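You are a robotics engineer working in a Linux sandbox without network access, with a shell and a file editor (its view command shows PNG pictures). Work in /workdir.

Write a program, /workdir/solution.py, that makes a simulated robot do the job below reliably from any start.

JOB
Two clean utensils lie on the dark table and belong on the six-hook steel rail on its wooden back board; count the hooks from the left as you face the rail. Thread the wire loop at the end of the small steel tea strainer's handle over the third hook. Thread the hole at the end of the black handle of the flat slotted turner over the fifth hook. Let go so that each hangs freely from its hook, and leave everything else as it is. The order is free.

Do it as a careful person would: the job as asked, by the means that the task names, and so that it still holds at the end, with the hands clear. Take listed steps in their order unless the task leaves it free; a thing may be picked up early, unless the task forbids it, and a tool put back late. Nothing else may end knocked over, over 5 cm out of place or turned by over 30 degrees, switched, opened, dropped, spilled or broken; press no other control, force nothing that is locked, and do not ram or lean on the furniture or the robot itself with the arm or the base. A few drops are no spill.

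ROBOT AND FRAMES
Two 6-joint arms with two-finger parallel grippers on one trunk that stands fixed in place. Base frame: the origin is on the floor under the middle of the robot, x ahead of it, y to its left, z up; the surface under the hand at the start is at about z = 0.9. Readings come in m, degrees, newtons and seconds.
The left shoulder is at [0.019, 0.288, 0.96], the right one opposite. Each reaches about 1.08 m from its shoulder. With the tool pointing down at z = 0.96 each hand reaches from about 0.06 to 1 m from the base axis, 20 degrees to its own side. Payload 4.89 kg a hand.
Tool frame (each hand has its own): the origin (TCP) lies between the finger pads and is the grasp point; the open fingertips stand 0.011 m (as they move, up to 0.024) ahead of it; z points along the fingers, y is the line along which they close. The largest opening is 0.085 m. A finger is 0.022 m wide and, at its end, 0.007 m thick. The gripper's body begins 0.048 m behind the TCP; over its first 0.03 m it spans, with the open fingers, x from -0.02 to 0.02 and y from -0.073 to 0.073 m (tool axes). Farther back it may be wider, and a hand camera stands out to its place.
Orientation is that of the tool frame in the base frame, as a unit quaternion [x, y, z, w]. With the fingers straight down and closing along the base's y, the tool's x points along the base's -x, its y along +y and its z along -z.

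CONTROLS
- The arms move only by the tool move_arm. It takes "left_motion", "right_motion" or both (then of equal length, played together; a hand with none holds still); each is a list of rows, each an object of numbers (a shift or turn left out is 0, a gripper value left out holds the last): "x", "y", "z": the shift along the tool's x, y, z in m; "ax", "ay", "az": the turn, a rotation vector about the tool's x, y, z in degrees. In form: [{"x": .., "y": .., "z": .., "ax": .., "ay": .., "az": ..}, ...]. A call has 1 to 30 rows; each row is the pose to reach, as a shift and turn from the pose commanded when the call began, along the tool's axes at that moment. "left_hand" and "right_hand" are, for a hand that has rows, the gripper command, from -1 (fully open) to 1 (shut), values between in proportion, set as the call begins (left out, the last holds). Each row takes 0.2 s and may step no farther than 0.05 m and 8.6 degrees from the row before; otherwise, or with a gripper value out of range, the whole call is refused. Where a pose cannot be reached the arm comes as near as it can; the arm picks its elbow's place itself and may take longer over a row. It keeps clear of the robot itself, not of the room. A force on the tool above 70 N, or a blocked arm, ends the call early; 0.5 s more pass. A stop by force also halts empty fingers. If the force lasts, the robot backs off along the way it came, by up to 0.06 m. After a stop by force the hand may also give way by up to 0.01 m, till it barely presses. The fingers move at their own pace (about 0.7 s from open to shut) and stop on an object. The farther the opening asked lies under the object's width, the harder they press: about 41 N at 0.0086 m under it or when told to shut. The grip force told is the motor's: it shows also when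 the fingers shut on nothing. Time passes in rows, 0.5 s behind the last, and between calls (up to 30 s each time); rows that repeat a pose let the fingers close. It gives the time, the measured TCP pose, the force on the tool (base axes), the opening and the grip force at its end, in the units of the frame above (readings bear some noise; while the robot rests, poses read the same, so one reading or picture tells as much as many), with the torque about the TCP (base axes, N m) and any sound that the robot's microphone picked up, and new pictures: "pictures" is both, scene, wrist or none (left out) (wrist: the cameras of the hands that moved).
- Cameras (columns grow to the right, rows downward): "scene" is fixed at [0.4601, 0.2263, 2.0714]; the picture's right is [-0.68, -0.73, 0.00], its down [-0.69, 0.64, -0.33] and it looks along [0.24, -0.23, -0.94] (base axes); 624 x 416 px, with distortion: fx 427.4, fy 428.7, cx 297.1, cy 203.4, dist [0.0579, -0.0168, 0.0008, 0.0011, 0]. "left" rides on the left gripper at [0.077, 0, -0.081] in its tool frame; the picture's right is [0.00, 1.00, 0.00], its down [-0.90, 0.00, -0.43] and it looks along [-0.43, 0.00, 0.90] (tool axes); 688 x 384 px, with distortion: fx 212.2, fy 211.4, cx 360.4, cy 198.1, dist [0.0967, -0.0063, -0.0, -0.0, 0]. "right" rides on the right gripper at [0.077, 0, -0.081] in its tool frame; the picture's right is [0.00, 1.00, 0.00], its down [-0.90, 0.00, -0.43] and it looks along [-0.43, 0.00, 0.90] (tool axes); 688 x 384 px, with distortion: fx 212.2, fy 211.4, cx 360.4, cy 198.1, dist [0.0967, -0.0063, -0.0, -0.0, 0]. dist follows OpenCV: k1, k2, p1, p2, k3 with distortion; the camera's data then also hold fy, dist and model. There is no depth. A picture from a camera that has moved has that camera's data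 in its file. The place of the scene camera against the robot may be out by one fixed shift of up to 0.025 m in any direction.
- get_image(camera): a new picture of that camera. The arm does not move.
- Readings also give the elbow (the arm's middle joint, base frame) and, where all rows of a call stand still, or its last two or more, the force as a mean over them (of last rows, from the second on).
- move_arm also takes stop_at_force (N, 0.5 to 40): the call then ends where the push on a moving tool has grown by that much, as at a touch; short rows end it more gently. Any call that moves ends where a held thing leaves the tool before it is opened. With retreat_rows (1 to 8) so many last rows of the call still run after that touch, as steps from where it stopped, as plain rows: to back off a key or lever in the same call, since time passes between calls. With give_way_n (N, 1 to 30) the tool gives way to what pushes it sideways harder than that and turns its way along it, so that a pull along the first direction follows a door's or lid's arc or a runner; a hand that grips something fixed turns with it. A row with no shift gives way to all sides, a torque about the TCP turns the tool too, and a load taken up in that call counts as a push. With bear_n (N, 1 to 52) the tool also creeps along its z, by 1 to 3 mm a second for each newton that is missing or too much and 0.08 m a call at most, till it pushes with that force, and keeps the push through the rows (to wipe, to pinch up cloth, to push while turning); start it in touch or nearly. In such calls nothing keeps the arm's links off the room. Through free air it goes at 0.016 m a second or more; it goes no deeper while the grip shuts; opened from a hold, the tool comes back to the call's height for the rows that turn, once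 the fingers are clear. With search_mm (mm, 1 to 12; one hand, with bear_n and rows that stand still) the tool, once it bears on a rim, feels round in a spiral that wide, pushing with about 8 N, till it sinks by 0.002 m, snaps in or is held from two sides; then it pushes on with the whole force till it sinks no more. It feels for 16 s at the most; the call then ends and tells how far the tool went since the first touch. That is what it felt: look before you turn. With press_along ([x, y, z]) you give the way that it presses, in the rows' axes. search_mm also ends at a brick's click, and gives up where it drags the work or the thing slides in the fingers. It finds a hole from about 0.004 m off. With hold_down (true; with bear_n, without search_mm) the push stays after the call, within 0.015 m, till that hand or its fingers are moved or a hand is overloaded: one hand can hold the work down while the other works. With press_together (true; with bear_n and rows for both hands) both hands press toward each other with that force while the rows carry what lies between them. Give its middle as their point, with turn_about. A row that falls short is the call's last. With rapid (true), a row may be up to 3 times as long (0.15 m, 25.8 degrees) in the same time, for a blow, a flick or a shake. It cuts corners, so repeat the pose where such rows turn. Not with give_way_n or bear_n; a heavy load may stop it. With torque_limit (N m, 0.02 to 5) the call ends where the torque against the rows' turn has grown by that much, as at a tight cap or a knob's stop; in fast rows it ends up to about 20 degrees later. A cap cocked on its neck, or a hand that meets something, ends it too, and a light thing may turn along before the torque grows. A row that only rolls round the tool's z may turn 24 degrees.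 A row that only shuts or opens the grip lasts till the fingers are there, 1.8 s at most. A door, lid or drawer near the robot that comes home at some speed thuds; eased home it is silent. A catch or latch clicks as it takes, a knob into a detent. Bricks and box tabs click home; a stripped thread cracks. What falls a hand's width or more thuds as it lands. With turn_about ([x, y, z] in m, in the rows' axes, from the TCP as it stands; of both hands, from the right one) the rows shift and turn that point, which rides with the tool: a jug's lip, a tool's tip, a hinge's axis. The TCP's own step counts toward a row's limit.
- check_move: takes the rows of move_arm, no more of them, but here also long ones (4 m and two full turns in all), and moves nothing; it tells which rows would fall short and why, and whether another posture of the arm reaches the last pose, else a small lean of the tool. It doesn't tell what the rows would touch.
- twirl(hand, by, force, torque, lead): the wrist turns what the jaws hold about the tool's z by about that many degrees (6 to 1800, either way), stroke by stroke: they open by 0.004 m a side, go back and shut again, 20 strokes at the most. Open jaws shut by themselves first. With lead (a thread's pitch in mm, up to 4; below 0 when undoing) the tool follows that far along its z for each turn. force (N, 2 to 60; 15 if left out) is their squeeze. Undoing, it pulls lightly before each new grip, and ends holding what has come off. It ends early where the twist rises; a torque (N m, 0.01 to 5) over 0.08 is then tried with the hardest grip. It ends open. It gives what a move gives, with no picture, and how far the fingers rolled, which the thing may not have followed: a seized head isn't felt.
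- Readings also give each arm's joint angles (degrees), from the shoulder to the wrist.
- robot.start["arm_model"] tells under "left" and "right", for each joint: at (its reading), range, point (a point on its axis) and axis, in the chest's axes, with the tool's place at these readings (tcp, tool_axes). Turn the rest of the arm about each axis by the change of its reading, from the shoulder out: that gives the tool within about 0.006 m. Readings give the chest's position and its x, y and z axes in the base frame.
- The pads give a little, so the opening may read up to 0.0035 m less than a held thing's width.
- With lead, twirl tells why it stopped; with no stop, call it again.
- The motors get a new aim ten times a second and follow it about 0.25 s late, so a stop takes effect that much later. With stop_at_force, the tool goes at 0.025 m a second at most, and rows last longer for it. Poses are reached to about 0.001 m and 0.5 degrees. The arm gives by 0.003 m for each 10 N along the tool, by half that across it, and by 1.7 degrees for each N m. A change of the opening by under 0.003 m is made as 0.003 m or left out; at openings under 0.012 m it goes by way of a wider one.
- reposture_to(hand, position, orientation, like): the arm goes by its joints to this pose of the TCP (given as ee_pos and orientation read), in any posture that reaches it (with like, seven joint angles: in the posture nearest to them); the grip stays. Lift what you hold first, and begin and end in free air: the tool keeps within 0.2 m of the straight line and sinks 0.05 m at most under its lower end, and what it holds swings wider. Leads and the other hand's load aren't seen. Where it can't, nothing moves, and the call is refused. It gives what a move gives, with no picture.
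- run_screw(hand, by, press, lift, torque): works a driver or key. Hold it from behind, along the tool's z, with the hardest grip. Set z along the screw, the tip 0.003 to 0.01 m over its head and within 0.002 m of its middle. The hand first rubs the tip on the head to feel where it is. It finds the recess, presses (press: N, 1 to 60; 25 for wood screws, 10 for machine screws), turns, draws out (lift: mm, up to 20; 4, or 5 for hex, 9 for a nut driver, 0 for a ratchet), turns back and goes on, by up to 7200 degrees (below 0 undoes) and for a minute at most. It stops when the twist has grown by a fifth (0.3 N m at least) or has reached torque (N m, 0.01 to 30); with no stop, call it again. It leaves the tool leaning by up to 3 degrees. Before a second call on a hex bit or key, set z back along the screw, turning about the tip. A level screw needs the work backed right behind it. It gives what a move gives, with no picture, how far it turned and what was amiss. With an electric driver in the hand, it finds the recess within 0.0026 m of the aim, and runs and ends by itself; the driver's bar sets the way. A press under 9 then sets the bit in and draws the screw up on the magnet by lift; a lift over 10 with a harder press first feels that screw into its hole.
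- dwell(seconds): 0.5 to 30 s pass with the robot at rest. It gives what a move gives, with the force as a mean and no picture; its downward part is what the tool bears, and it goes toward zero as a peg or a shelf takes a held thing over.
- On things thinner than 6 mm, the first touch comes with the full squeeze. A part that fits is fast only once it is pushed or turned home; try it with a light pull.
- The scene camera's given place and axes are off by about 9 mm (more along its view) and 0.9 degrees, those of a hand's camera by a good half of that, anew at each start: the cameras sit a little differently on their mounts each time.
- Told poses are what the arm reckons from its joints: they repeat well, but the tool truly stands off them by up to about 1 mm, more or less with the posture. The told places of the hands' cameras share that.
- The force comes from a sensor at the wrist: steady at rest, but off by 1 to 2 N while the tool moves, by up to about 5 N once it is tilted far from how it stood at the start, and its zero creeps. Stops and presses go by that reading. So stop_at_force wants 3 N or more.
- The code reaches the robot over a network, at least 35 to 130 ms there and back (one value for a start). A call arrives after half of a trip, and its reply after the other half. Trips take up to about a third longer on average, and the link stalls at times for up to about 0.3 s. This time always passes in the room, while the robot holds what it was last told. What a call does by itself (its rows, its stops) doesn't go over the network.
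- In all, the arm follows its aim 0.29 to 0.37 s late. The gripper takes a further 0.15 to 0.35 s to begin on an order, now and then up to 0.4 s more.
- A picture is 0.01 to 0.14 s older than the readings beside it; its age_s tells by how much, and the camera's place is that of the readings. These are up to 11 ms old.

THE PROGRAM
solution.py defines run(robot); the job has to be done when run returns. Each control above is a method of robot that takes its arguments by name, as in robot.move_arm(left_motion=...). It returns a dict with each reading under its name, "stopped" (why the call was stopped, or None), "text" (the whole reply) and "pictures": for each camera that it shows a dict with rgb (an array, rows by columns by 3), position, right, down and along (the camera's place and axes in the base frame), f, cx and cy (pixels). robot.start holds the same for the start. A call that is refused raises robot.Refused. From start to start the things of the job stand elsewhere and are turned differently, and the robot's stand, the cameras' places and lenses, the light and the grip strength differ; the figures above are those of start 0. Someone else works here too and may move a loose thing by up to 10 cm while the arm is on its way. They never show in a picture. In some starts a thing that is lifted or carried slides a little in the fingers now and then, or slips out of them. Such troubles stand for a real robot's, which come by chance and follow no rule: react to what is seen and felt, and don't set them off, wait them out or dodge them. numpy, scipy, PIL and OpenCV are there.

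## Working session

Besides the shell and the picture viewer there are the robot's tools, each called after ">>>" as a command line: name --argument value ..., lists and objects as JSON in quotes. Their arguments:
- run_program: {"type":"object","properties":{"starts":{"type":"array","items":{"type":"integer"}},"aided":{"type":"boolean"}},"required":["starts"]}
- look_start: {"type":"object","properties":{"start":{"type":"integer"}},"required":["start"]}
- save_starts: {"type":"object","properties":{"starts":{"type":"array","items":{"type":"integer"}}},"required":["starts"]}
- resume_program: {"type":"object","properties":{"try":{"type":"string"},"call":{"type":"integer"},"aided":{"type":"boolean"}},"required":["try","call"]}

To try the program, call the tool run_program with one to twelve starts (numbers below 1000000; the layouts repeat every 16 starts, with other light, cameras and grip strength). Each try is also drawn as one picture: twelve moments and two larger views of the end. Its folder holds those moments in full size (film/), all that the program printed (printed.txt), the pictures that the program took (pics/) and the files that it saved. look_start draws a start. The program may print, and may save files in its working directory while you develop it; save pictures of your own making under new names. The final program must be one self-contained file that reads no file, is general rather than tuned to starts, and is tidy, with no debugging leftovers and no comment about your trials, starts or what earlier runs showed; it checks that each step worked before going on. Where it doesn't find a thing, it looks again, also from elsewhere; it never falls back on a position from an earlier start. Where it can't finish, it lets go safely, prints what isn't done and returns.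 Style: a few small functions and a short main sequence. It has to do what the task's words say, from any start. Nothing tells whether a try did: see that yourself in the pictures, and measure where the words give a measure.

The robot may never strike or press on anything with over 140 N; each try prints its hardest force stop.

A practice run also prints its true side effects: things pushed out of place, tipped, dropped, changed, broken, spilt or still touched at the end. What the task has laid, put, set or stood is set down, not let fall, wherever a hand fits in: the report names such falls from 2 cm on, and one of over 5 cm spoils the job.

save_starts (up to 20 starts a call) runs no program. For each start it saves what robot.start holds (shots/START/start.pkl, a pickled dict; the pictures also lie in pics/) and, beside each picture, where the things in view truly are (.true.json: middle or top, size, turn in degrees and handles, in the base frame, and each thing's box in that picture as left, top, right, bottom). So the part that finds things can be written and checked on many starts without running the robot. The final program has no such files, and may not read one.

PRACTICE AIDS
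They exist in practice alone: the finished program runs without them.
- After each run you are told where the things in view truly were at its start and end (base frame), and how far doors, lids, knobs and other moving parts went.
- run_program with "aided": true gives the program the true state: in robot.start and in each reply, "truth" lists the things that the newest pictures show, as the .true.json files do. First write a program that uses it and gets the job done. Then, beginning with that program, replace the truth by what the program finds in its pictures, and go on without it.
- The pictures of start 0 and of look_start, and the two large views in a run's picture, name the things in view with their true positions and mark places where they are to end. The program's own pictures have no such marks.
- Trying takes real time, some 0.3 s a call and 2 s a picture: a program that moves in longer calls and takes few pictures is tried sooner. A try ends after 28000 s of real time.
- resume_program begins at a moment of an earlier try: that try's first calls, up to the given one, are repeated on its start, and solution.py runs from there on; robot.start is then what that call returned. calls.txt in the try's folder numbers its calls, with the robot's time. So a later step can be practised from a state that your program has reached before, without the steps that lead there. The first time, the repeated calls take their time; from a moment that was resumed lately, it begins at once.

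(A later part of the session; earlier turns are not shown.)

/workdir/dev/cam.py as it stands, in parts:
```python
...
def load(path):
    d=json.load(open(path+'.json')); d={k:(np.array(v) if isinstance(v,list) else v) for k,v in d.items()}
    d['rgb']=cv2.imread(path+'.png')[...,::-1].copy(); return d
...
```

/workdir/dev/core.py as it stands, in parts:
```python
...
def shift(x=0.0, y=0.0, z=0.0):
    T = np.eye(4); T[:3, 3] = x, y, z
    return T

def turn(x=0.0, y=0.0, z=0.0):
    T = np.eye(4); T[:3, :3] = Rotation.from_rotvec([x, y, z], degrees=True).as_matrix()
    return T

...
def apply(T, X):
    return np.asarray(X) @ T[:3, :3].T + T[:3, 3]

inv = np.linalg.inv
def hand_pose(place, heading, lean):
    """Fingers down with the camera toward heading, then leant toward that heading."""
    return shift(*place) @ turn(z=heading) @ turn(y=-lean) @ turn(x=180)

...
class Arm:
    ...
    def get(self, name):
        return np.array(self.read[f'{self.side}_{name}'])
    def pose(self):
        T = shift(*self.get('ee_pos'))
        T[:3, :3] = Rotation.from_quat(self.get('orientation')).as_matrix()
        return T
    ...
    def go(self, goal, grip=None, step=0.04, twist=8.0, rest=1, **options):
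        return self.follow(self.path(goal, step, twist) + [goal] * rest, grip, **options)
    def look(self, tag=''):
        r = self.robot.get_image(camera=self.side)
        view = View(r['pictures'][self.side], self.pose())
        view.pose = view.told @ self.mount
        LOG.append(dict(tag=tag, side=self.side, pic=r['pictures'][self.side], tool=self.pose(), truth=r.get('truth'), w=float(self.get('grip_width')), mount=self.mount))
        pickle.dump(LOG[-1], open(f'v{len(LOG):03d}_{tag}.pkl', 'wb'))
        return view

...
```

```bash
cd /workdir; ls; ls dev runs; cat dev/core.py; cat dev/exp_thread.py
```

```text
dev
pics
runs
shots
solution.py
start0
view
dev:
base.py
calib.py
cam.py
core.py
exp_thread.py
fitshape.py
kin.py
m0.pkl
mont.py
off.py

runs:
002_start1
003_start0
004_start0
005_start0
006_start0
007_start0
008_start0
009_start0
010_start0
011_start0
012_start0
013_start0
import itertools, pickle
import cv2
import numpy as np
from scipy.optimize import least_squares, minimize
from scipy.spatial.transform import Rotation

UP = np.array([0.0, 0.0, 1.0])

def unit(v):
    return v / np.linalg.norm(v, axis=-1, keepdims=True)

def shift(x=0.0, y=0.0, z=0.0):
    T = np.eye(4); T[:3, 3] = x, y, z
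    return T

def turn(x=0.0, y=0.0, z=0.0):
    T = np.eye(4); T[:3, :3] = Rotation.from_rotvec([x, y, z], degrees=True).as_matrix()
    return T

def to_pose(v):
    return shift(*v[:3]) @ turn(*v[3:6])

def to_vector(T):
    return np.r_[T[:3, 3], Rotation.from_matrix(T[:3, :3]).as_rotvec(degrees=True)]

def apply(T, X):
    return np.asarray(X) @ T[:3, :3].T + T[:3, 3]

inv = np.linalg.inv

def hand_pose(place, heading, lean):
    """Fingers down with the camera toward heading, then leant toward that heading."""
    return shift(*place) @ turn(z=heading) @ turn(y=-lean) @ turn(x=180)

def heading_of(T):
    return np.degrees(np.arctan2(T[0, 1], -T[1, 1]))

CAM = shift(0.077, 0, -0.081) @ turn(y=-25.5) @ turn(z=90)

def looking(target, heading, lean, dist):
    """Tool pose whose camera looks at target from dist, its axis lean degrees from vertical."""
    T = hand_pose((0, 0, 0), heading, lean + 25.5)
    C = T @ CAM
    return shift(*(np.asarray(target) - apply(C, [0, 0, dist]))) @ T

class View:
    def __init__(self, p, tool):
        self.rgb, self.tool = p['rgb'], tool
        self.K = np.array([[p['f'], 0, p['cx']], [0, p['fy'], p['cy']], [0, 0, 1.0]])
        self.dist = np.array(p['dist'], float)
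        self.told = shift(*p['position'])
        self.told[:3, :3] = Rotation.from_matrix(np.c_[p['right'], p['down'], p['along']]).as_matrix()
        self.pose = self.told
    def pixels(self, X):
        c = apply(inv(self.pose), X)
        z = np.maximum(c[..., 2], 1e-3)
        x, y = c[..., 0] / z, c[..., 1] / z
        r = x * x + y * y
        q = np.minimum(r, 5.0)
        g = 1 + self.dist[0] * q + self.dist[1] * q * q
        return np.stack([x * g * self.K[0, 0] + self.K[0, 2], y * g * self.K[1, 1] + self.K[1, 2]], -1)
    def rays(self, uv):
        n = cv2.undistortPointsIter(np.array(uv, float).reshape(-1, 1, 2), self.K, self.dist, None, None, (3, 40, 1e-8))[:, 0]
        return unit(np.c_[n, np.ones(len(n))])

LOG = []
class Arm:
    def __init__(self, robot, side):
        self.robot, self.side = robot, side
        self.read = robot.start
        self.aim = self.pose()
        self.mount = np.eye(4)
        self.base = np.array(robot.start['arm_model'][side]['point'][0][:2]) if 'arm_model' in robot.start else np.array([0.06, 0.42 if side == 'left' else -0.42])
    def get(self, name):
        return np.array(self.read[f'{self.side}_{name}'])
    def pose(self):
        T = shift(*self.get('ee_pos'))
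        T[:3, :3] = Rotation.from_quat(self.get('orientation')).as_matrix()
        return T
    def follow(self, poses, grip=None, **options):
        for k in range(0, len(poses), 30):
            part = poses[k:k + 30]
            rows = [dict(zip(('x', 'y', 'z', 'ax', 'ay', 'az'), to_vector(inv(self.aim) @ T).tolist())) for T in part]
            args = {f'{self.side}_motion': rows, **options}
            if grip is not None:
                args[f'{self.side}_hand'] = float(np.clip(1 - grip / 0.0425, -1, 1))
            self.read = self.robot.move_arm(**args)
            miss = to_vector(inv(part[-1]) @ self.pose())
            self.say(miss)
            if self.read['stopped'] or np.linalg.norm(miss[:3]) > 0.012 or np.linalg.norm(miss[3:]) > 3:
                self.aim = self.pose()
                return False
            self.aim = part[-1]
        return True
    def say(self, miss):
        print(f"{self.side[0]} t={self.read['time']} p={self.get('ee_pos')} miss={np.round(miss[:3] * 1000, 1)} {np.round(miss[3:], 2)} q={self.get('joint angles')[[0,1,3,4,5,6]]} F={self.get('contact_force')} T={self.get('ft_torque')} w={self.get('grip_width')} {self.read['stopped'] or ''}")
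    def wound(self, T):
        """Heading of T, unwrapped to the window in which the last joint can hold it."""
        d = apply(T, [0, 0, -0.242])[:2] - self.base
        arm = np.degrees(np.arctan2(d[1], d[0]) + np.arcsin(min(1, 0.1333 / np.linalg.norm(d))) * np.sign(self.base[1]))
        return arm + (heading_of(T) - arm) % 360
    def path(self, goal, step=0.04, twist=8.0, start=None):
        start = self.aim if start is None else start
        h0, h1 = self.wound(start), self.wound(goal)
        A, B = turn(z=-h0) @ start, turn(z=-h1) @ goal
        w = to_vector(inv(A) @ B)[3:]
        d = goal[:3, 3] - start[:3, 3]
        n = int(np.ceil(max(np.linalg.norm(d) / step, (abs(h1 - h0) + np.linalg.norm(w)) / twist, 1)))
        poses = []
        for t in np.arange(1, n + 1) / n:
            T = turn(z=h0 + t * (h1 - h0)) @ A @ turn(*(t * w))
            T[:3, 3] = start[:3, 3] + t * d
            poses.append(T)
        return poses
    def go(self, goal, grip=None, step=0.04, twist=8.0, rest=1, **options):
        return self.follow(self.path(goal, step, twist) + [goal] * rest, grip, **options)
    def look(self, tag=''):
        r = self.robot.get_image(camera=self.side)
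        view = View(r['pictures'][self.side], self.pose())
        view.pose = view.told @ self.mount
        LOG.append(dict(tag=tag, side=self.side, pic=r['pictures'][self.side], tool=self.pose(), truth=r.get('truth'), w=float(self.get('grip_width')), mount=self.mount))
        pickle.dump(LOG[-1], open(f'v{len(LOG):03d}_{tag}.pkl', 'wb'))
        return view

def sample(image, uv):
    uv = np.asarray(uv, np.float32)
    flat = uv if uv.ndim == 3 else uv.reshape(1, -1, 2)
    out = cv2.remap(image, flat, None, cv2.INTER_LINEAR)
    return out if uv.ndim == 3 else out.reshape(uv.shape[:-1] + image.shape[2:])

def grey(view):
    return cv2.cvtColor(view.rgb, cv2.COLOR_RGB2GRAY)

def on_level(pose, rays, z):
    d = rays @ pose[:3, :3].T
    return pose[:3, 3] + d * (z - pose[2, 3]) / d[:, 2:]

def calibrate(views, z0=0.9):
    sift = cv2.SIFT_create(contrastThreshold=0.015, enable_precise_upscale=True)
    marks = []
    for view in views:
        points, codes = sift.detectAndCompute(cv2.createCLAHE(3, (6, 4)).apply(grey(view)), None)
        marks.append((view.rays([p.pt for p in points]), codes))
    pairs = []
    for i, j in itertools.combinations(range(len(views)), 2):
        hits = [a for a, b in cv2.BFMatcher().knnMatch(marks[i][1], marks[j][1], k=2) if a.distance < 0.8 * b.distance]
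        a, b = marks[i][0][[h.queryIdx for h in hits]], marks[j][0][[h.trainIdx for h in hits]]
        moved = np.linalg.norm(a - b, axis=1) > 0.02
        pairs.append((views[i].told, a[moved], views[j].told, b[moved]))
    def gaps(x):
        M = to_pose(x)
        return np.concatenate([unit(apply(inv(Q @ M), on_level(P @ M, a, x[6]))) - b for P, a, Q, b in pairs])
    x = np.r_[np.zeros(6), z0]
    for reach in (0.12, 0.03, 0.01, 0.005):
        near = np.linalg.norm(gaps(x), axis=1) < reach
        r = least_squares(lambda x: gaps(x)[near].ravel(), x, loss='cauchy', f_scale=reach / 4, x_scale=[1, 1, 1, 100, 100, 100, 1])
        x = r.x
    print('calib', near.sum(), len(near), np.round(x[:3] * 1000, 1), np.round(x[3:6], 2), round(x[6], 4), 'rms px', np.round(np.sqrt(np.mean(r.fun ** 2)) * 212, 2),
          'sd', np.round(np.sqrt(np.diag(np.linalg.inv(r.jac.T @ r.jac))) * 0.0015 * np.r_[[1000] * 3, 1, 1, 1, 1000], 2))
    return to_pose(x), x[6]

def run(robot):
    np.set_printoptions(suppress=True, linewidth=200, precision=1)
    L, R = Arm(robot, 'left'), Arm(robot, 'right')
    R.mount = shift(0.0013, 0.0034, -0.0031) @ turn(0, 0.61, -0.45)
    Arm.say = lambda s, m: None
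    L.go(hand_pose((0.25, 0.55, 1.3), 180, 0))
    eye = shift(0.569, 0.161, 0.909) @ turn(z=267.8) @ shift(0.1525)
    R.go(hand_pose((0.45, 0.0, 1.2), 268, 0), grip=0.04)
    g = hand_pose(apply(eye, [-0.127 - 0.009, 0, 0.019]), 267.8, 30)
    R.go(shift(z=0.06) @ g); R.look('pre')
    R.go(g, step=0.01); R.go(g, grip=0, rest=6); R.look('shut')
    print(R.get('contact_force'), R.get('grip_width') * 1000)
    held = inv(R.pose()) @ eye
    R.go(shift(z=0.1) @ g, step=0.015)
    hook = shift(0.8525, -0.070, 1.3635) @ turn(z=-2.2)
    ERR = np.zeros(3)
    def at(x, z, b, roll=0, y=0):
        return hook @ shift(*(np.array([x, y, z]) + ERR) / 1000) @ turn(x=roll) @ turn(y=-b) @ inv(held)
    def truth(): return [t for t in R.read['truth'] if t['name'] == 'turner'][0]
    def rep(p):
        t = truth(); hd = np.array(t['handles'][0]); c = np.array(t['centre'])
        hole = apply(inv(hook), c + (hd - c) * 0.1525 / 0.105) * 1000
        print('  ', p, 'tilt', t['tilt'], 'hole', hole, 'F', R.get('contact_force'), (R.get('ft_torque') * 100).astype(int), 'q6', R.get('joint angles')[6], (R.read['stopped'] or '')[:30])
    R.go(hand_pose((0.5, 0.0, 1.25), 268, 20), step=0.03)
    R.go(at(-120, 35, 10), step=0.03, twist=5); R.look('far')
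    for y in (35, -35):
        R.go(at(0, 40, 10, 0, y), step=0.01, stop_at_force=15); R.look('side')
    PATH = [(-1.5, 30, 10), (-0.8, 15, 10), (0.5, 8.5, 11), (1.8, 6, 18), (3.2, 4, 30), (5, 2.3, 42, 1), (7.3, 1.1, 54, 4), (10, 0.4, 63, 6.5), (13, 0, 70, 8.5)]
    for e in [(0, 0, 0), (1.5, 0, 0), (-1.5, 0, 0), (0, 0, 2), (0, 0, -2), (0, 2, 0)]:
        ERR[:] = 0
        R.go(at(-1.5, 35, 10), step=0.004, stop_at_force=15)
        t = truth(); b = np.degrees(np.arcsin((t['handles'][0][2] - t['foot_top_z'][0] - 0.009) / 0.2685))
        print('case', e, 'beta', round(b, 1), 'q', R.get('joint angles')); rep('top')
        if abs(b - 10) > 0.7 and e != (0, 0, 0):
            held = held @ shift(-0.127) @ turn(y=10 - b) @ shift(0.127)
        ERR[:] = e
        for p in PATH:
            ok = R.go(at(*p), step=0.002, twist=2, stop_at_force=20)
            if e == (0, 0, 0) or p[2] in (11, 42, 70) or not ok: rep(p)
            if not ok: break
        if e == (0, 0, 0): R.look('end')
        for q in PATH[:PATH.index(p)][::-1]:
            if not R.go(at(q[0] - 1 * (q[1] < 9), q[1] + 1, q[2] + 6 * (q[1] < 9), *q[3:]), step=0.002, twist=2, stop_at_force=20): rep(('back',) + q)
```

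```bash
cd /workdir; cat dev/off.py; cat dev/mont.py; ls runs/013*; head -c 9000 runs/013*/printed.txt
```

```text
import sys,glob,pickle; sys.path.insert(0,'/workdir/dev')
from core import *
np.set_printoptions(precision=3,suppress=True,linewidth=170)
def views(run,tag='*',side=None):
    out=[]
    for f in sorted(glob.glob(f'/workdir/runs/{run}*/v*_{tag}.pkl')):
        d=pickle.load(open(f,'rb'))
        if side and d['side']!=side: continue
        v=View(d['pic'],d['tool']); v.pose=v.told@d['mount']; v.d=d; v.name=f.split('/')[-1][:-4]; out.append(v)
    return out
def sheet(path,ims,cols):
    H=max(i.shape[0] for i in ims); W=max(i.shape[1] for i in ims); rows=-(-len(ims)//cols)
    M=np.zeros((H*rows,W*cols,3),np.uint8)
    for k,i in enumerate(ims): M[k//cols*H:k//cols*H+i.shape[0],k%cols*W:k%cols*W+i.shape[1]]=i if i.ndim==3 else i[...,None]
    cv2.imwrite(path,M[...,::-1])
def rect(v,F,ur,vr,res,grid=0.005):
    """picture on the xy plane of frame F"""
    u=np.arange(ur[0],ur[1],res); w=np.arange(vr[1],vr[0],-res)
    X=apply(F,np.stack(np.broadcast_arrays(u[None,:],w[:,None],0.0),-1))
    im=cv2.remap(v.rgb,v.pixels(X).astype(np.float32),None,cv2.INTER_CUBIC)
    if grid:
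        for a in np.arange(np.ceil(ur[0]/grid),ur[1]/grid):
            for b in np.arange(np.ceil(vr[0]/grid),vr[1]/grid):
                cv2.circle(im,(int(round((a*grid-ur[0])/res)),int(round((vr[1]-b*grid)/res))),3 if a==0 and b==0 else 1,(0,255,0) if a%2==0 and b%2==0 else (0,255,255),-1)
    return im
import sys, cv2, numpy as np
# usage: mont.py out cols scale file[:x0,y0,x1,y1][:r] ...
out,cols,sc=sys.argv[1],int(sys.argv[2]),float(sys.argv[3]); ims=[]
for a in sys.argv[4:]:
    p=a.split(':'); im=cv2.imread(p[0])
    if len(p)>1 and p[1]:
        x0,y0,x1,y1=map(int,p[1].split(',')); im=im[y0:y1,x0:x1]
    if len(p)>2: im=im[::-1,::-1]
    ims.append(cv2.resize(im,None,fx=sc,fy=sc,interpolation=cv2.INTER_CUBIC if sc>1 else cv2.INTER_AREA))
H=max(i.shape[0] for i in ims); W=max(i.shape[1] for i in ims); rows=-(-len(ims)//cols)
M=np.zeros((H*rows,W*cols,3),np.uint8)
for k,i in enumerate(ims): M[k//cols*H:k//cols*H+i.shape[0],k%cols*W:k%cols*W+i.shape[1]]=i
cv2.imwrite(out,M)
calls.txt
film
film.png
pics
printed.txt
solution.py
v001_pre.pkl
v002_shut.pkl
v003_far.pkl
v004_side.pkl
v005_side.pkl
v006_end.pkl
[-4.2 -0.6  1.8] 8.8
case (0, 0, 0) beta 10.3 q [  23.3   23.1    0.    41.8  102.2  106.2 -160. ]
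   top tilt 10 hole [-0.4 -0.8 36.1] F [-1.6 -0.8 -4.1] [  4 -39  13] q6 -160.0 
   (-1.5, 30, 10) tilt 10 hole [-0.4 -0.8 30.6] F [-1.7 -0.8 -3.4] [  6 -35  13] q6 -160.0 
   (-0.8, 15, 10) tilt 10 hole [-0.4 -0.8 16.1] F [-1.5 -0.6 -3.4] [  4 -31  11] q6 -160.0 
   (0.5, 8.5, 11) tilt 11 hole [-0.9 -0.8 11. ] F [-5.  -0.2 -3.5] [ -2 -50   9] q6 -160.3 
   (1.8, 6, 18) tilt 19 hole [-0.2 -0.8  8.9] F [-8.2  0.  -3.7] [ -3 -56  12] q6 -161.7 
   (3.2, 4, 30) tilt 32 hole [-1.2 -0.9  8.8] F [-9.7 -0.4 -6.2] [ -4 -81  21] q6 -165.6 
   (5, 2.3, 42, 1) tilt 45 hole [-0.6  0.2  5.5] F [-7.7 -0.6 -8.1] [ -8 -80  34] q6 -170.1 
   (7.3, 1.1, 54, 4) tilt 56 hole [-1.8  0.3  5.4] F [-17.5  -1.   -3.6] [ -6 -57  20] q6 -173.0 
   (10, 0.4, 63, 6.5) tilt 56 hole [1.7 0.1 1.4] F [-5.9 -1.3 -9.4] [ -7 -59  30] q6 -173.8 stopped in row 10 (right hand)
case (1.5, 0, 0) beta 10.7 q [  23.4   23.     0.    41.8  102.3  106.2 -160.1]
   top tilt 11 hole [-2.9  0.1 36.6] F [-1.4 -0.9 -4.4] [  5 -41  12] q6 -160.1 
   (0.5, 8.5, 11) tilt 11 hole [-0.9  0.6 12.5] F [-8.1  0.1 -2.5] [ -2 -56  11] q6 -160.3 
   (5, 2.3, 42, 1) tilt 43 hole [-2.7  0.1 11.1] F [-19.4  -0.9   1.4] [ -6 -55  15] q6 -169.7 
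   (7.3, 1.1, 54, 4) tilt 44 hole [-1.1  0.2  7.5] F [-6.8 -1.  -7.6] [ -6 -69  24] q6 -171.5 stopped in row 10 (right hand)
case (-1.5, 0, 0) beta 13.1 q [  23.1   23.8    0.    40.   100.4  105.6 -159.7]
   top tilt 13 hole [-2.3 -0.9 42.9] F [-1.7 -1.1 -3.5] [ 10 -35  15] q6 -159.7 
   (0.5, 8.5, 11) tilt 11 hole [-0.9 -0.8  9.1] F [-1.7 -0.7 -3.3] [  4 -32  13] q6 -159.4 
   (5, 2.3, 42, 1) tilt 43 hole [0.3 0.2 5.1] F [-8.9 -1.2 -9.3] [  1 -74  18] q6 -168.2 
   (13, 0, 70, 8.5) tilt 73 hole [2.1 0.4 1.3] F [-10.2  -1.  -23.1] [  6 -38  27] q6 -173.9 
case (0, 0, 2) beta 12.5 q [  22.7   26.3    0.    34.1   94.1  104.3 -159.4]
   top tilt 12 hole [-1.9 -0.9 41.5] F [-1.8 -0.9 -4. ] [  6 -41  12] q6 -159.4 
   (0.5, 8.5, 11) tilt 11 hole [-0.9  0.2 15. ] F [-7.9  0.1 -2.1] [  2 -49  12] q6 -159.4 
   (5, 2.3, 42, 1) tilt 49 hole [-4.8  0.  16.2] F [-7.7 -0.6 -5.6] [ -6 -95  26] q6 -167.5 
   (7.3, 1.1, 54, 4) tilt 52 hole [-5.5 -0.4 16. ] F [-7.1  0.1 -4.3] [ -9 -71  26] q6 -168.8 stopped in row 12 (right hand)
case (0, 0, -2) beta 17.1 q [  22.3   28.9    0.    28.6   88.9  103.6 -159.3]
   top tilt 17 hole [-1.7 -1.9 49.5] F [-1.6 -0.6 -3. ] [  3 -30   9] q6 -159.3 
   (0.5, 8.5, 11) tilt 20 hole [-0.7 -0.8 27.2] F [-2.3 -0.7 -0.1] [  0 -60   3] q6 -159.0 
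   (5, 2.3, 42, 1) tilt 52 hole [-5.  -1.6 16. ] F [ 2.1 -0.8 -0.2] [ -6 -48  32] q6 -165.3 
   (7.3, 1.1, 54, 4) tilt 52 hole [-5.5 -1.  16. ] F [-5.2 -0.1 -1. ] [ -6 -49  36] q6 -166.3 stopped in row 9 (right hand):
case (0, 2, 0) beta 17.3 q [  21.    41.4    0.     1.8   68.6   99.9 -158.9]
   top tilt 17 hole [-3.7 -3.  46.5] F [-0.9 -0.5 -3. ] [  4 -19   6] q6 -158.9 
   (-1.5, 30, 10) tilt 17 hole [-4.7 -3.  45.5] F [-1.4 -0.4 -2.7] [  3 -26   6] q6 -158.8 
```

```bash
cd /workdir; cat > dev/exp_thread.py <<'EOF'

def run(robot):
    np.set_printoptions(suppress=True, linewidth=200, precision=1)
    L, R = Arm(robot, 'left'), Arm(robot, 'right')
    R.mount = shift(0.0013, 0.0034, -0.0031) @ turn(0, 0.61, -0.45)
    Arm.say = lambda s, m: None
    L.go(hand_pose((0.25, 0.55, 1.3), 180, 0))
    eye = shift(0.569, 0.161, 0.909) @ turn(z=267.8) @ shift(0.1525)
    R.go(hand_pose((0.45, 0.0, 1.2), 268, 0), grip=0.04)
    g = hand_pose(apply(eye, [-0.127 - 0.009, 0, 0.019]), 267.8, 30)
    R.go(shift(z=0.06) @ g)
    R.go(g, step=0.01); R.go(g, grip=0, rest=6)
    held = inv(R.pose()) @ eye
    R.go(shift(z=0.1) @ g, step=0.015)
    hook = shift(0.8525, -0.070, 1.3635) @ turn(z=-2.2)
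    def frame(p, b):
        return hook @ shift(*(np.array(p) / 1000)) @ turn(x=np.interp(b, [35, 42, 54, 63, 70], [0, 1, 4, 6.5, 8.5])) @ turn(y=-b)
    def at(p, b):
        return frame(p, b) @ inv(held)
    def truth(): return [t for t in R.read['truth'] if t['name'] == 'turner'][0]
    R.go(hand_pose((0.5, 0.0, 1.25), 268, 20), step=0.03)
    R.go(at((-120, 0, 35), 10), step=0.03, twist=5)
    BS = [70, 55, 40, 25, 10]; base = []
    for b in BS:
        R.go(at((-40, 0, 35 if b == 10 else 10), b), step=0.02, twist=5, rest=4)
        base.append(np.r_[R.get('mean force'), R.get('ft_torque')]); print('base', b, base[-1] * [1, 1, 1, 100, 100, 100], R.get('contact_force'))
    base = np.array(base)[::-1]
    def wrench(b):
        w = np.r_[R.get('contact_force'), R.get('ft_torque')] - [np.interp(b, BS[::-1], base[:, k]) for k in range(6)]
        E = R.pose() @ held
        return w[:3] @ E[:3, :3], (w[3:] - np.cross(E[:3, 3] - R.pose()[:3, 3], w[:3])) @ E[:3, :3]
    def rep(p, b):
        t = truth(); hd = np.array(t['handles'][0]); c = np.array(t['centre'])
        hole = apply(inv(hook), c + (hd - c) * 0.1525 / 0.105) * 1000
        F, M = wrench(b)
        print('  cmd', p, b, 'meas', (inv(hook) @ R.pose() @ held)[:3, 3] * 1000, 'true', hole, t['tilt'], 'F', F, 'M', (M * 100).round().astype(int), (R.read['stopped'] or '')[:30])
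    def step(p, b, lead):
        F, M = wrench(b)
        d = np.clip((F - [0, 0, lead]) * [0.2, 0.4, 0.5], -1.5, 1.5)
        return p + (inv(hook) @ frame(p, b))[:3, :3] @ d
    for e in [(0, 0, 0), (-2.5, 1.5, 0)]:
        print('case', e)
        p, b = np.array([-2.0, 0, 30]) + e, 10
        R.go(at(p, b), step=0.004, stop_at_force=15); rep(p, b)
        for k in range(60):
            p = step(p, b, 2.5)
            if p[2] < 11 or b > 10: b = min(70, b + 3)
            R.go(at(p, b), rest=0, stop_at_force=25); rep(p, b)
            if b == 70 and p[0] > 11: break
        R.look('end')
        if e != (0, 0, 0): break
        for k in range(60):
            p = step(p, b, -2.5)
            if p[0] < 7: b = max(10, b - 3)
            R.go(at(p, b), rest=0, stop_at_force=25); rep(p, b)
            if p[2] > 30: break
    R.go(R.aim, grip=0.04, rest=5); rep(p, b); R.look('open')
    R.go(R.aim @ shift(z=-0.06), step=0.01); rep(p, b)
    for k in range(4):
        R.read = robot.dwell(seconds=1); print(truth())
    R.look('back')
EOF
cat dev/core.py dev/exp_thread.py > solution.py
```

```text
(no output)
```

>>> run_program --starts '[0]' --aided true

```text
start 0: the program ran to its end; ended at 164 s after 141 calls; force stops 0; side effects: none; picture: runs/014_start0/film.png
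truly, at the start (base frame, m): tea strainer middle [0.435, 0.083, 0.924], turned 61.0 degrees; third utensil rail hook top [0.874, 0.129, 1.365], turned -92.0 degrees; turner middle [0.569, 0.161, 0.91], turned 88.0 degrees; fifth utensil rail hook top [0.866, -0.071, 1.365], turned -92.0 degrees
truly, at the end (base frame, m): tea strainer middle [0.435, 0.083, 0.924], turned 61.0 degrees; third utensil rail hook top [0.874, 0.129, 1.365], turned -92.0 degrees; turner middle [0.61, 0.128, 0.91], turned 89.0 degrees; fifth utensil rail hook top [0.866, -0.071, 1.365], turned -92.0 degrees; beet dressing pump knob middle [0.846, -0.183, 1.157], slid to -0.0 (shut 0.0, open 0.04); beet dressing pump middle [0.746, -0.184, 1.003], turned -90.0 degrees; slotted spoon middle [0.879, 0.229, 1.207], turned 170.0 degrees; tomato middle [0.773, 0.03, 0.926]; vinaigrette pump knob middle [0.828, -0.37, 1.157], slid to -0.0 (shut 0.0, open 0.04); flax rusk middle [0.858, -0.03, 1.549], turned -57.0 degrees; tomato middle [0.776, 0.13, 0.926]; flax rusk middle [0.86, -0.026, 1.566], turned -40.0 degrees; topping jar middle [0.857, -0.029, 1.581], turned -92.0 degrees; flax rusk middle [0.859, -0.029, 1.583], turned -162.0 degrees; topping jar clasp middle [0.811, -0.027, 1.621], turned to 0.0 degrees (shut 0.0, open 100.0); whisk middle [0.883, 0.322, 1.222], turned 90.0 degrees
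truly, parts that move: beet dressing pump knob slides from 0 (shut) to 40 (open) mm: -0 at the start, -0 to -0 on the way, -0 at the end; napkins drawer slides from 0 (shut) to 334 (open) mm: -0 at the start, -0 to -0 on the way, -0 at the end; cloths drawer slides from 0 (shut) to 334 (open) mm: 0 at the start, 0 to 0 on the way, 0 at the end; topping jar clasp turns from 0 (shut) to 100 (open) degrees: 0 at the start, 0 to 0 on the way, 0 at the end; topping jar lid turns from 0 (shut) to 125 (open) degrees: -0 at the start, -0 to -0 on the way, -0 at the end; topping jar clasp turns from 0 (shut) to 100 (open) degrees: 0 at the start, 0 to 0 on the way, 0 at the end; topping jar lid turns from 0 (shut) to 125 (open) degrees: -0 at the start, -0 to -0 on the way, -0 at the end; vinaigrette pump knob slides from 0 (shut) to 40 (open) mm: -0 at the start, -0 to -0 on the way, -0 at the end
0.5  0.4] M [ 6  1 11] 
  cmd [ 1.2 -1.4  4. ] 34 meas [ 2.8 -2.2  2.4] true [-245.5   36.1 -455. ] 0 F [-0.  -0.2  0.3] M [2 2 5] 
  cmd [ 1.8 -1.5  3.1] 37 meas [ 3.  -1.6  1.9] true [-245.5   36.1 -455. ] 0 F [-0.2 -0.1  0.8] M [1 5 3] 
  cmd [ 2.3 -1.6  2.4] 40 meas [ 3.7 -1.8  0.9] true [-245.5   36.1 -455. ] 0 F [-0.1  1.   1.1] M [-15  16 -21] 
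  cmd [ 2.7 -1.2  1.8] 43 meas [ 4.2 -0.9  0.9] true [-245.5   36.1 -455. ] 0 F [-0.1  0.   0.5] M [-2  4  0] 
  cmd [ 3.4 -1.1  1.1] 46 meas [ 4.4 -1.5  0.4] true [-245.5   36.1 -455. ] 0 F [-0.3  0.1  0.4] M [-4 -2 -2] 
  cmd [ 4.1 -1.   0.3] 49 meas [ 5.  -1.2 -0. ] true [-245.5   36.1 -455. ] 0 F [0.1 0.2 0. ] M [-3 -4 -1] 
  cmd [ 5.  -0.9 -0.5] 52 meas [ 6.1 -1.5 -0.8] true [-245.5   36.1 -455. ] 0 F [ 0.2 -0.5  0.1] M [ 5 -2  9] 
  cmd [ 6.  -1.1 -1.2] 55 meas [ 7.  -2.3 -2.2] true [-245.5   36.1 -455. ] 0 F [-0.3 -0.1  1. ] M [ 0 12  3] 
  cmd [ 6.6 -1.1 -1.7] 58 meas [ 7.6 -1.3 -2.9] true [-245.5   36.1 -455. ] 0 F [-0.2 -0.7  0.4] M [ 8  2 13] 
  cmd [ 7.4 -1.3 -2.3] 61 meas [ 9.1 -2.1 -3.4] true [-245.5   36.1 -455. ] 0 F [-0.3 -0.2  0.7] M [2 8 4] 
  cmd [ 8.2 -1.3 -2.8] 64 meas [ 9.4 -1.9 -3.2] true [-245.5   36.1 -455. ] 0 F [-0.  -0.2 -0.3] M [ 4 -5  6] 
  cmd [ 9.4 -1.3 -3.4] 67 meas [11.4 -2.6 -5.2] true [-245.5   36.1 -455. ] 0 F [-0.2 -0.1 -0.1] M [ 0 -1  2] 
  cmd [10.6 -1.3 -4. ] 70 meas [12.5 -1.8 -4.7] true [-245.5   36.1 -455. ] 0 F [-0.7 -0.2  0.1] M [ 2 -3  2] stopped in row 1 (right hand):
  cmd [11.7 -1.3 -4.5] 70 meas [11.6 -3.8 -2.5] true [-245.5   36.1 -455. ] 0 F [-0.4  0.1  0.1] M [-1  1  0] 
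  cmd [11.7 -1.3 -4.5] 70 meas [11.8 -3.7 -2.9] true [-245.5   36.1 -455. ] 0 F [-0.8 -0.3 -0. ] M [ 3 -5  6] 
  cmd [11.7 -1.3 -4.5] 70 meas [-44.5  -4.3 -15.4] true [-245.5   36.1 -455. ] 0 F [-0.  -0.6 -0.5] M [10 -6 11] 
{'name': 'turner', 'centre': [0.61, 0.128, 0.91], 'size': [0.327, 0.077, 0.019], 'yaw': 89.0, 'tilt': 0, 'foot_top_z': [0.9, 0.919], 'handles': [[0.609, 0.023, 0.909]]}
{'name': 'turner', 'centre': [0.61, 0.128, 0.91], 'size': [0.327, 0.077, 0.019], 'yaw': 89.0, 'tilt': 0, 'foot_top_z': [0.9, 0.919], 'handles': [[0.609, 0.023, 0.909]]}
{'name': 'turner', 'centre': [0.61, 0.128, 0.91], 'size': [0.327, 0.077, 0.019], 'yaw': 89.0, 'tilt': 0, 'foot_top_z': [0.9, 0.919], 'handles': [[0.609, 0.023, 0.909]]}
{'name': 'turner', 'centre': [0.61, 0.128, 0.91], 'size': [0.327, 0.077, 0.019], 'yaw': 89.0, 'tilt': 0, 'foot_top_z': [0.9, 0.919], 'handles': [[0.609, 0.023, 0.909]]}
```

```bash
cd /workdir; head -c 2500 runs/014_start0/printed.txt; grep -n -i "stop" runs/014_start0/calls.txt | head; tail -15 runs/014_start0/calls.txt | cut -c1-400; grep stopped runs/014_start0/printed.txt; python3 -c "
import pickle
d=pickle.load(open('runs/013_start0/v001_pre.pkl','rb'))
for t in d['truth']: print(t)
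"
```

```text
base 70 [ -4.1  -1.7  -5.5 -19.  -56.   37. ] [-4.  -1.8 -5.7]
base 55 [ -3.1  -1.4  -5.6  -8.  -64.   31. ] [-3.3 -1.4 -5.3]
base 40 [ -2.2  -1.3  -5.1   0.  -60.   27. ] [-2.2 -1.3 -4.7]
base 25 [ -1.9  -0.6  -4.2   0.  -52.   14. ] [-1.9 -0.6 -4.1]
base 10 [ -1.4  -0.5  -3.1   0.  -34.    8. ] [-1.1 -0.4 -3.2]
case (0, 0, 0)
  cmd [-2.  0. 30.] 10 meas [-2.3  0.4 30. ] true [-245.5   36.1 -455. ] 0 F [0.3 0.1 0.4] M [ 0 11 -1] 
  cmd [-1.7  0.  29. ] 10 meas [-2.2  0.2 28.8] true [-245.5   36.1 -455. ] 0 F [ 0.3 -0.   0.6] M [ 0 13  1] 
  cmd [-1.5  0.  28. ] 10 meas [-1.6  0.9 28. ] true [-245.5   36.1 -455. ] 0 F [ 0.1 -0.   0.6] M [ 1 12  2] 
  cmd [-1.3  0.  27.1] 10 meas [-0.7  0.5 27. ] true [-245.5   36.1 -455. ] 0 F [-0.1  0.1  0.1] M [0 1 1] 
  cmd [-1.2  0.1 25.9] 10 meas [-0.9  0.6 25.8] true [-245.5   36.1 -455. ] 0 F [ 0.3 -0.   0.2] M [2 7 3] 
  cmd [-0.9  0.1 24.8] 10 meas [-1.   0.4 24.7] true [-245.5   36.1 -455. ] 0 F [-0.1  0.2  0.2] M [ 0  3 -1] 
  cmd [-0.7  0.1 23.7] 10 meas [-0.9  0.5 23.6] true [-245.5   36.1 -455. ] 0 F [-0.1 -0.   0.5] M [3 8 4] 
  cmd [-0.6  0.1 22.7] 10 meas [-0.9  0.5 22.6] true [-245.5   36.1 -455. ] 0 F [ 0.3 -0.  -0.1] M [2 0 4] 
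  cmd [-0.3  0.1 21.4] 10 meas [-1.1  0.7 21.6] true [-245.5   36.1 -455. ] 0 F [0.2 0.1 0.2] M [-1  5  1] 
  cmd [-0.1  0.1 20.3] 10 meas [ 0.4  0.5 19.8] true [-245.5   36.1 -455. ] 0 F [-0.1 -0.1 -0.1] M [ 3 -6  3] 
  cmd [ 0.1  0.1 19. ] 10 meas [ 0.2  0.4 18.6] true [-245.5   36.1 -455. ] 0 F [-0.5 -0.   0.1] M [ 3 -6  2] 
  cmd [ 0.2  0.1 17.8] 10 meas [-0.   0.5 17.8] true [-245.5   36.1 -455. ] 0 F [-0.3  0.1 -0. ] M [ 2 -6  0] 
  cmd [ 0.4  0.1 16.5] 10 meas [ 0.2  0.7 16.7] true [-245.5   36.1 -455. ] 0 F [ 0.1 -0.4  0.3] M [10  6 10] 
  cmd [ 0.6 -0.1 15.5] 10 meas [ 1.  -0.2 15.7] true [-245.5   36.1 -455. ] 0 F [ 0.2 -0.3  0.4] M [ 7  8 10] 
  cmd [ 0.8 -0.2 14.4] 10 meas [ 0.9 -0.  14.5] true [-245.5   36.1 -455. ] 0 F [ 0.  -0.2  0.3] M [4 5 6] 
  cmd [ 1.  -0.3 13.3] 10 meas [ 0.8 -0.1 13.5] true [-245.5   36.1 -455. ] 0 F [-0.3 -0.2  0.2] M [ 5 -2  7] 
  cmd [ 1.2 -0.4 12.2] 10 meas [ 0.9 -0.  12.6] true [-245.5   36.1 -455. ] 0 F [-0.  -0.1  0.5] M [4 8 5] 
  cmd [ 1.3 -0.4 11.2] 10 meas [ 1.  -0.2 11.4] true [-245.5   36.1 -455. ] 0 F [0.  0.2 0.3] M [ 1  5 -3] 
  cmd [ 1.5 -0.3 10.1] 13 meas [ 1.6 -0.4  9.6] true [-245.5   36.1 -455. ] 0 F [ 0.1 -0.5  0.3] M [ 8  5 11] 
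  cmd [ 1.8 -0.5  9.1] 16 meas [ 2.1 -0.1  9.1] true [-245.5   36.1 -455. ] 0 F [ 0.4 -0.4 127 148.2 s move_arm
128 149.3 s move_arm
129 150.3 s move_arm
130 151.3 s move_arm
131 152.4 s move_arm
132 153.3 s move_arm
133 153.3 s get_image
134 155.8 s move_arm
135 155.9 s get_image
136 158.1 s move_arm
137 159.7 s dwell
138 161.2 s dwell
139 162.8 s dwell
140 164.3 s dwell
141 164.4 s get_image
  cmd [14.1 -0.1 -4.7] 67 meas [10.9 -0.1  1.2] true [-245.5   36.1 -455. ] 0 F [-0.1 -0.2 -0.2] M [ 3 -3  3] stopped in row 1 (right hand):
  cmd [15.3 -0.1 -5.2] 70 meas [9.6 0.3 5.2] true [-245.5   36.1 -455. ] 0 F [ 0.3 -0.1 -0.2] M [ 1  1 -1] stopped in row 1 (right hand):
  cmd [14.3 -0.2 -4.8] 70 meas [9.3 0.7 6.4] true [-245.5   36.1 -455. ] 0 F [-0.3 -0.  -0.3] M [ 1 -9 -3] stopped in row 1 (right hand):
  cmd [13.2 -0.2 -4.5] 70 meas [ 0.3  5.7 11.1] true [-245.5   36.1 -455. ] 0 F [-0.1 -0.5 -0.8] M [  7 -19   7] stopped in row 1 (right hand):
  cmd [12.5 -0.5 -4.2] 70 meas [7.7 1.7 3.9] true [-245.5   36.1 -455. ] 0 F [ 0.1  0.  -0.2] M [-2  2 -1] stopped in row 1 (right hand):
  cmd [11.4 -0.5 -3.8] 70 meas [-1.4  8.3  6.3] true [-245.5   36.1 -455. ] 0 F [-0.2  0.8 -0.7] M [-12 -14 -19] stopped in row 1 (right hand):
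  cmd [10.5 -0.3 -3.5] 70 meas [ 6.5 -0.6  2.4] true [-245.5   36.1 -455. ] 0 F [-0.2  0.8 -0.1] M [-11   0 -17] stopped in row 1 (right hand):
  cmd [ 9.4  0.  -3.1] 70 meas [ 9.  -1.7 -1.3] true [-245.5   36.1 -455. ] 0 F [-0.1  0.1 -0.7] M [-2 -9 -2] stopped in row 1 (right hand):
  cmd [10.6 -1.3 -4. ] 70 meas [12.5 -1.8 -4.7] true [-245.5   36.1 -455. ] 0 F [-0.7 -0.2  0.1] M [ 2 -3  2] stopped in row 1 (right hand):
{'name': 'tea strainer', 'centre': [0.435, 0.083, 0.924], 'size': [0.184, 0.065, 0.047], 'yaw': 61.0, 'tilt': 0, 'foot_top_z': [0.9, 0.947], 'handles': [[0.416, 0.047, 0.914]]}
{'name': 'third utensil rail hook', 'top': [0.874, 0.129, 1.365], 'size': [0.008, 0.015], 'yaw': -92.0}
{'name': 'turner', 'centre': [0.569, 0.161, 0.91], 'size': [0.327, 0.077, 0.019], 'yaw': 88.0, 'tilt': 0, 'foot_top_z': [0.9, 0.919], 'handles': [[0.565, 0.056, 0.909]]}
{'name': 'fifth utensil rail hook', 'top': [0.866, -0.071, 1.365], 'size': [0.008, 0.015], 'yaw': -92.0}
{'name': 'tomato', 'centre': [0.776, 0.13, 0.926], 'corners': [[0.745, 0.123, 0.926], [0.781, 0.098, 0.926], [0.809, 0.135, 0.925], [0.769, 0.162, 0.924]], 'top_z': 0.953}
{'name': 'tomato', 'centre': [0.78, 0.224, 0.926], 'corners': [[0.752, 0.242, 0.924], [0.758, 0.2, 0.922], [0.805, 0.202, 0.927], [0.799, 0.25, 0.928]], 'top_z': 0.951}
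{'name': 'tomato', 'centre': [0.773, 0.03, 0.926], 'corners': [[0.744, 0.045, 0.927], [0.758, 0.001, 0.924], [0.801, 0.013, 0.93], [0.789, 0.058, 0.926]], 'top_z': 0.952}
{'name': 'bread roll', 'centre': [0.682, 0.387, 0.923], 'corners': [[0.637, 0.386, 0.917], [0.696, 0.344, 0.915], [0.727, 0.39, 0.916], [0.672, 0.43, 0.913]], 'top_z': 0.954}
{'name': 'napkins drawer', 'centre': [0.481, 0.15, 0.705], 'handles': [[0.271, 0.158, 0.722]], 'moves': 'slides', 'axis': [-1.0, 0.04, 0.0], 'now': -0.0, 'shut_open': [0.0, 0.334]}
{'name': 'bread roll', 'centre': [0.809, 0.382, 0.923], 'corners': [[0.764, 0.372, 0.917], [0.815, 0.339, 0.915], [0.853, 0.393, 0.916], [0.799, 0.425, 0.918]], 'top_z': 0.954}
{'name': 'dressing jar lid', 'centre': [0.394, -0.202, 0.984], 'size': [0.058, 0.057, 0.015], 'yaw': -101.0, 'tilt': 0, 'foot_top_z': [0.976, 0.991]}
{'name': 'dressing jar', 'centre': [0.394, -0.202, 0.944], 'size': [0.068, 0.068, 0.088], 'yaw': -101.0, 'tilt': 0, 'foot_top_z': [0.9, 0.988]}
{'name': 'slotted spoon', 'centre': [0.879, 0.229, 1.207], 'size': [0.324, 0.066, 0.023], 'yaw': 170.0, 'tilt': 92, 'foot_top_z': [1.045, 1.37], 'handles': [[0.879, 0.229, 1.311]]}
{'name': 'beet dressing pump', 'centre': [0.736, -0.176, 1.003], 'size': [0.16, 0.31, 0.207], 'yaw': -92.0, 'tilt': 0, 'foot_top_z': [0.9, 1.107]}
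```

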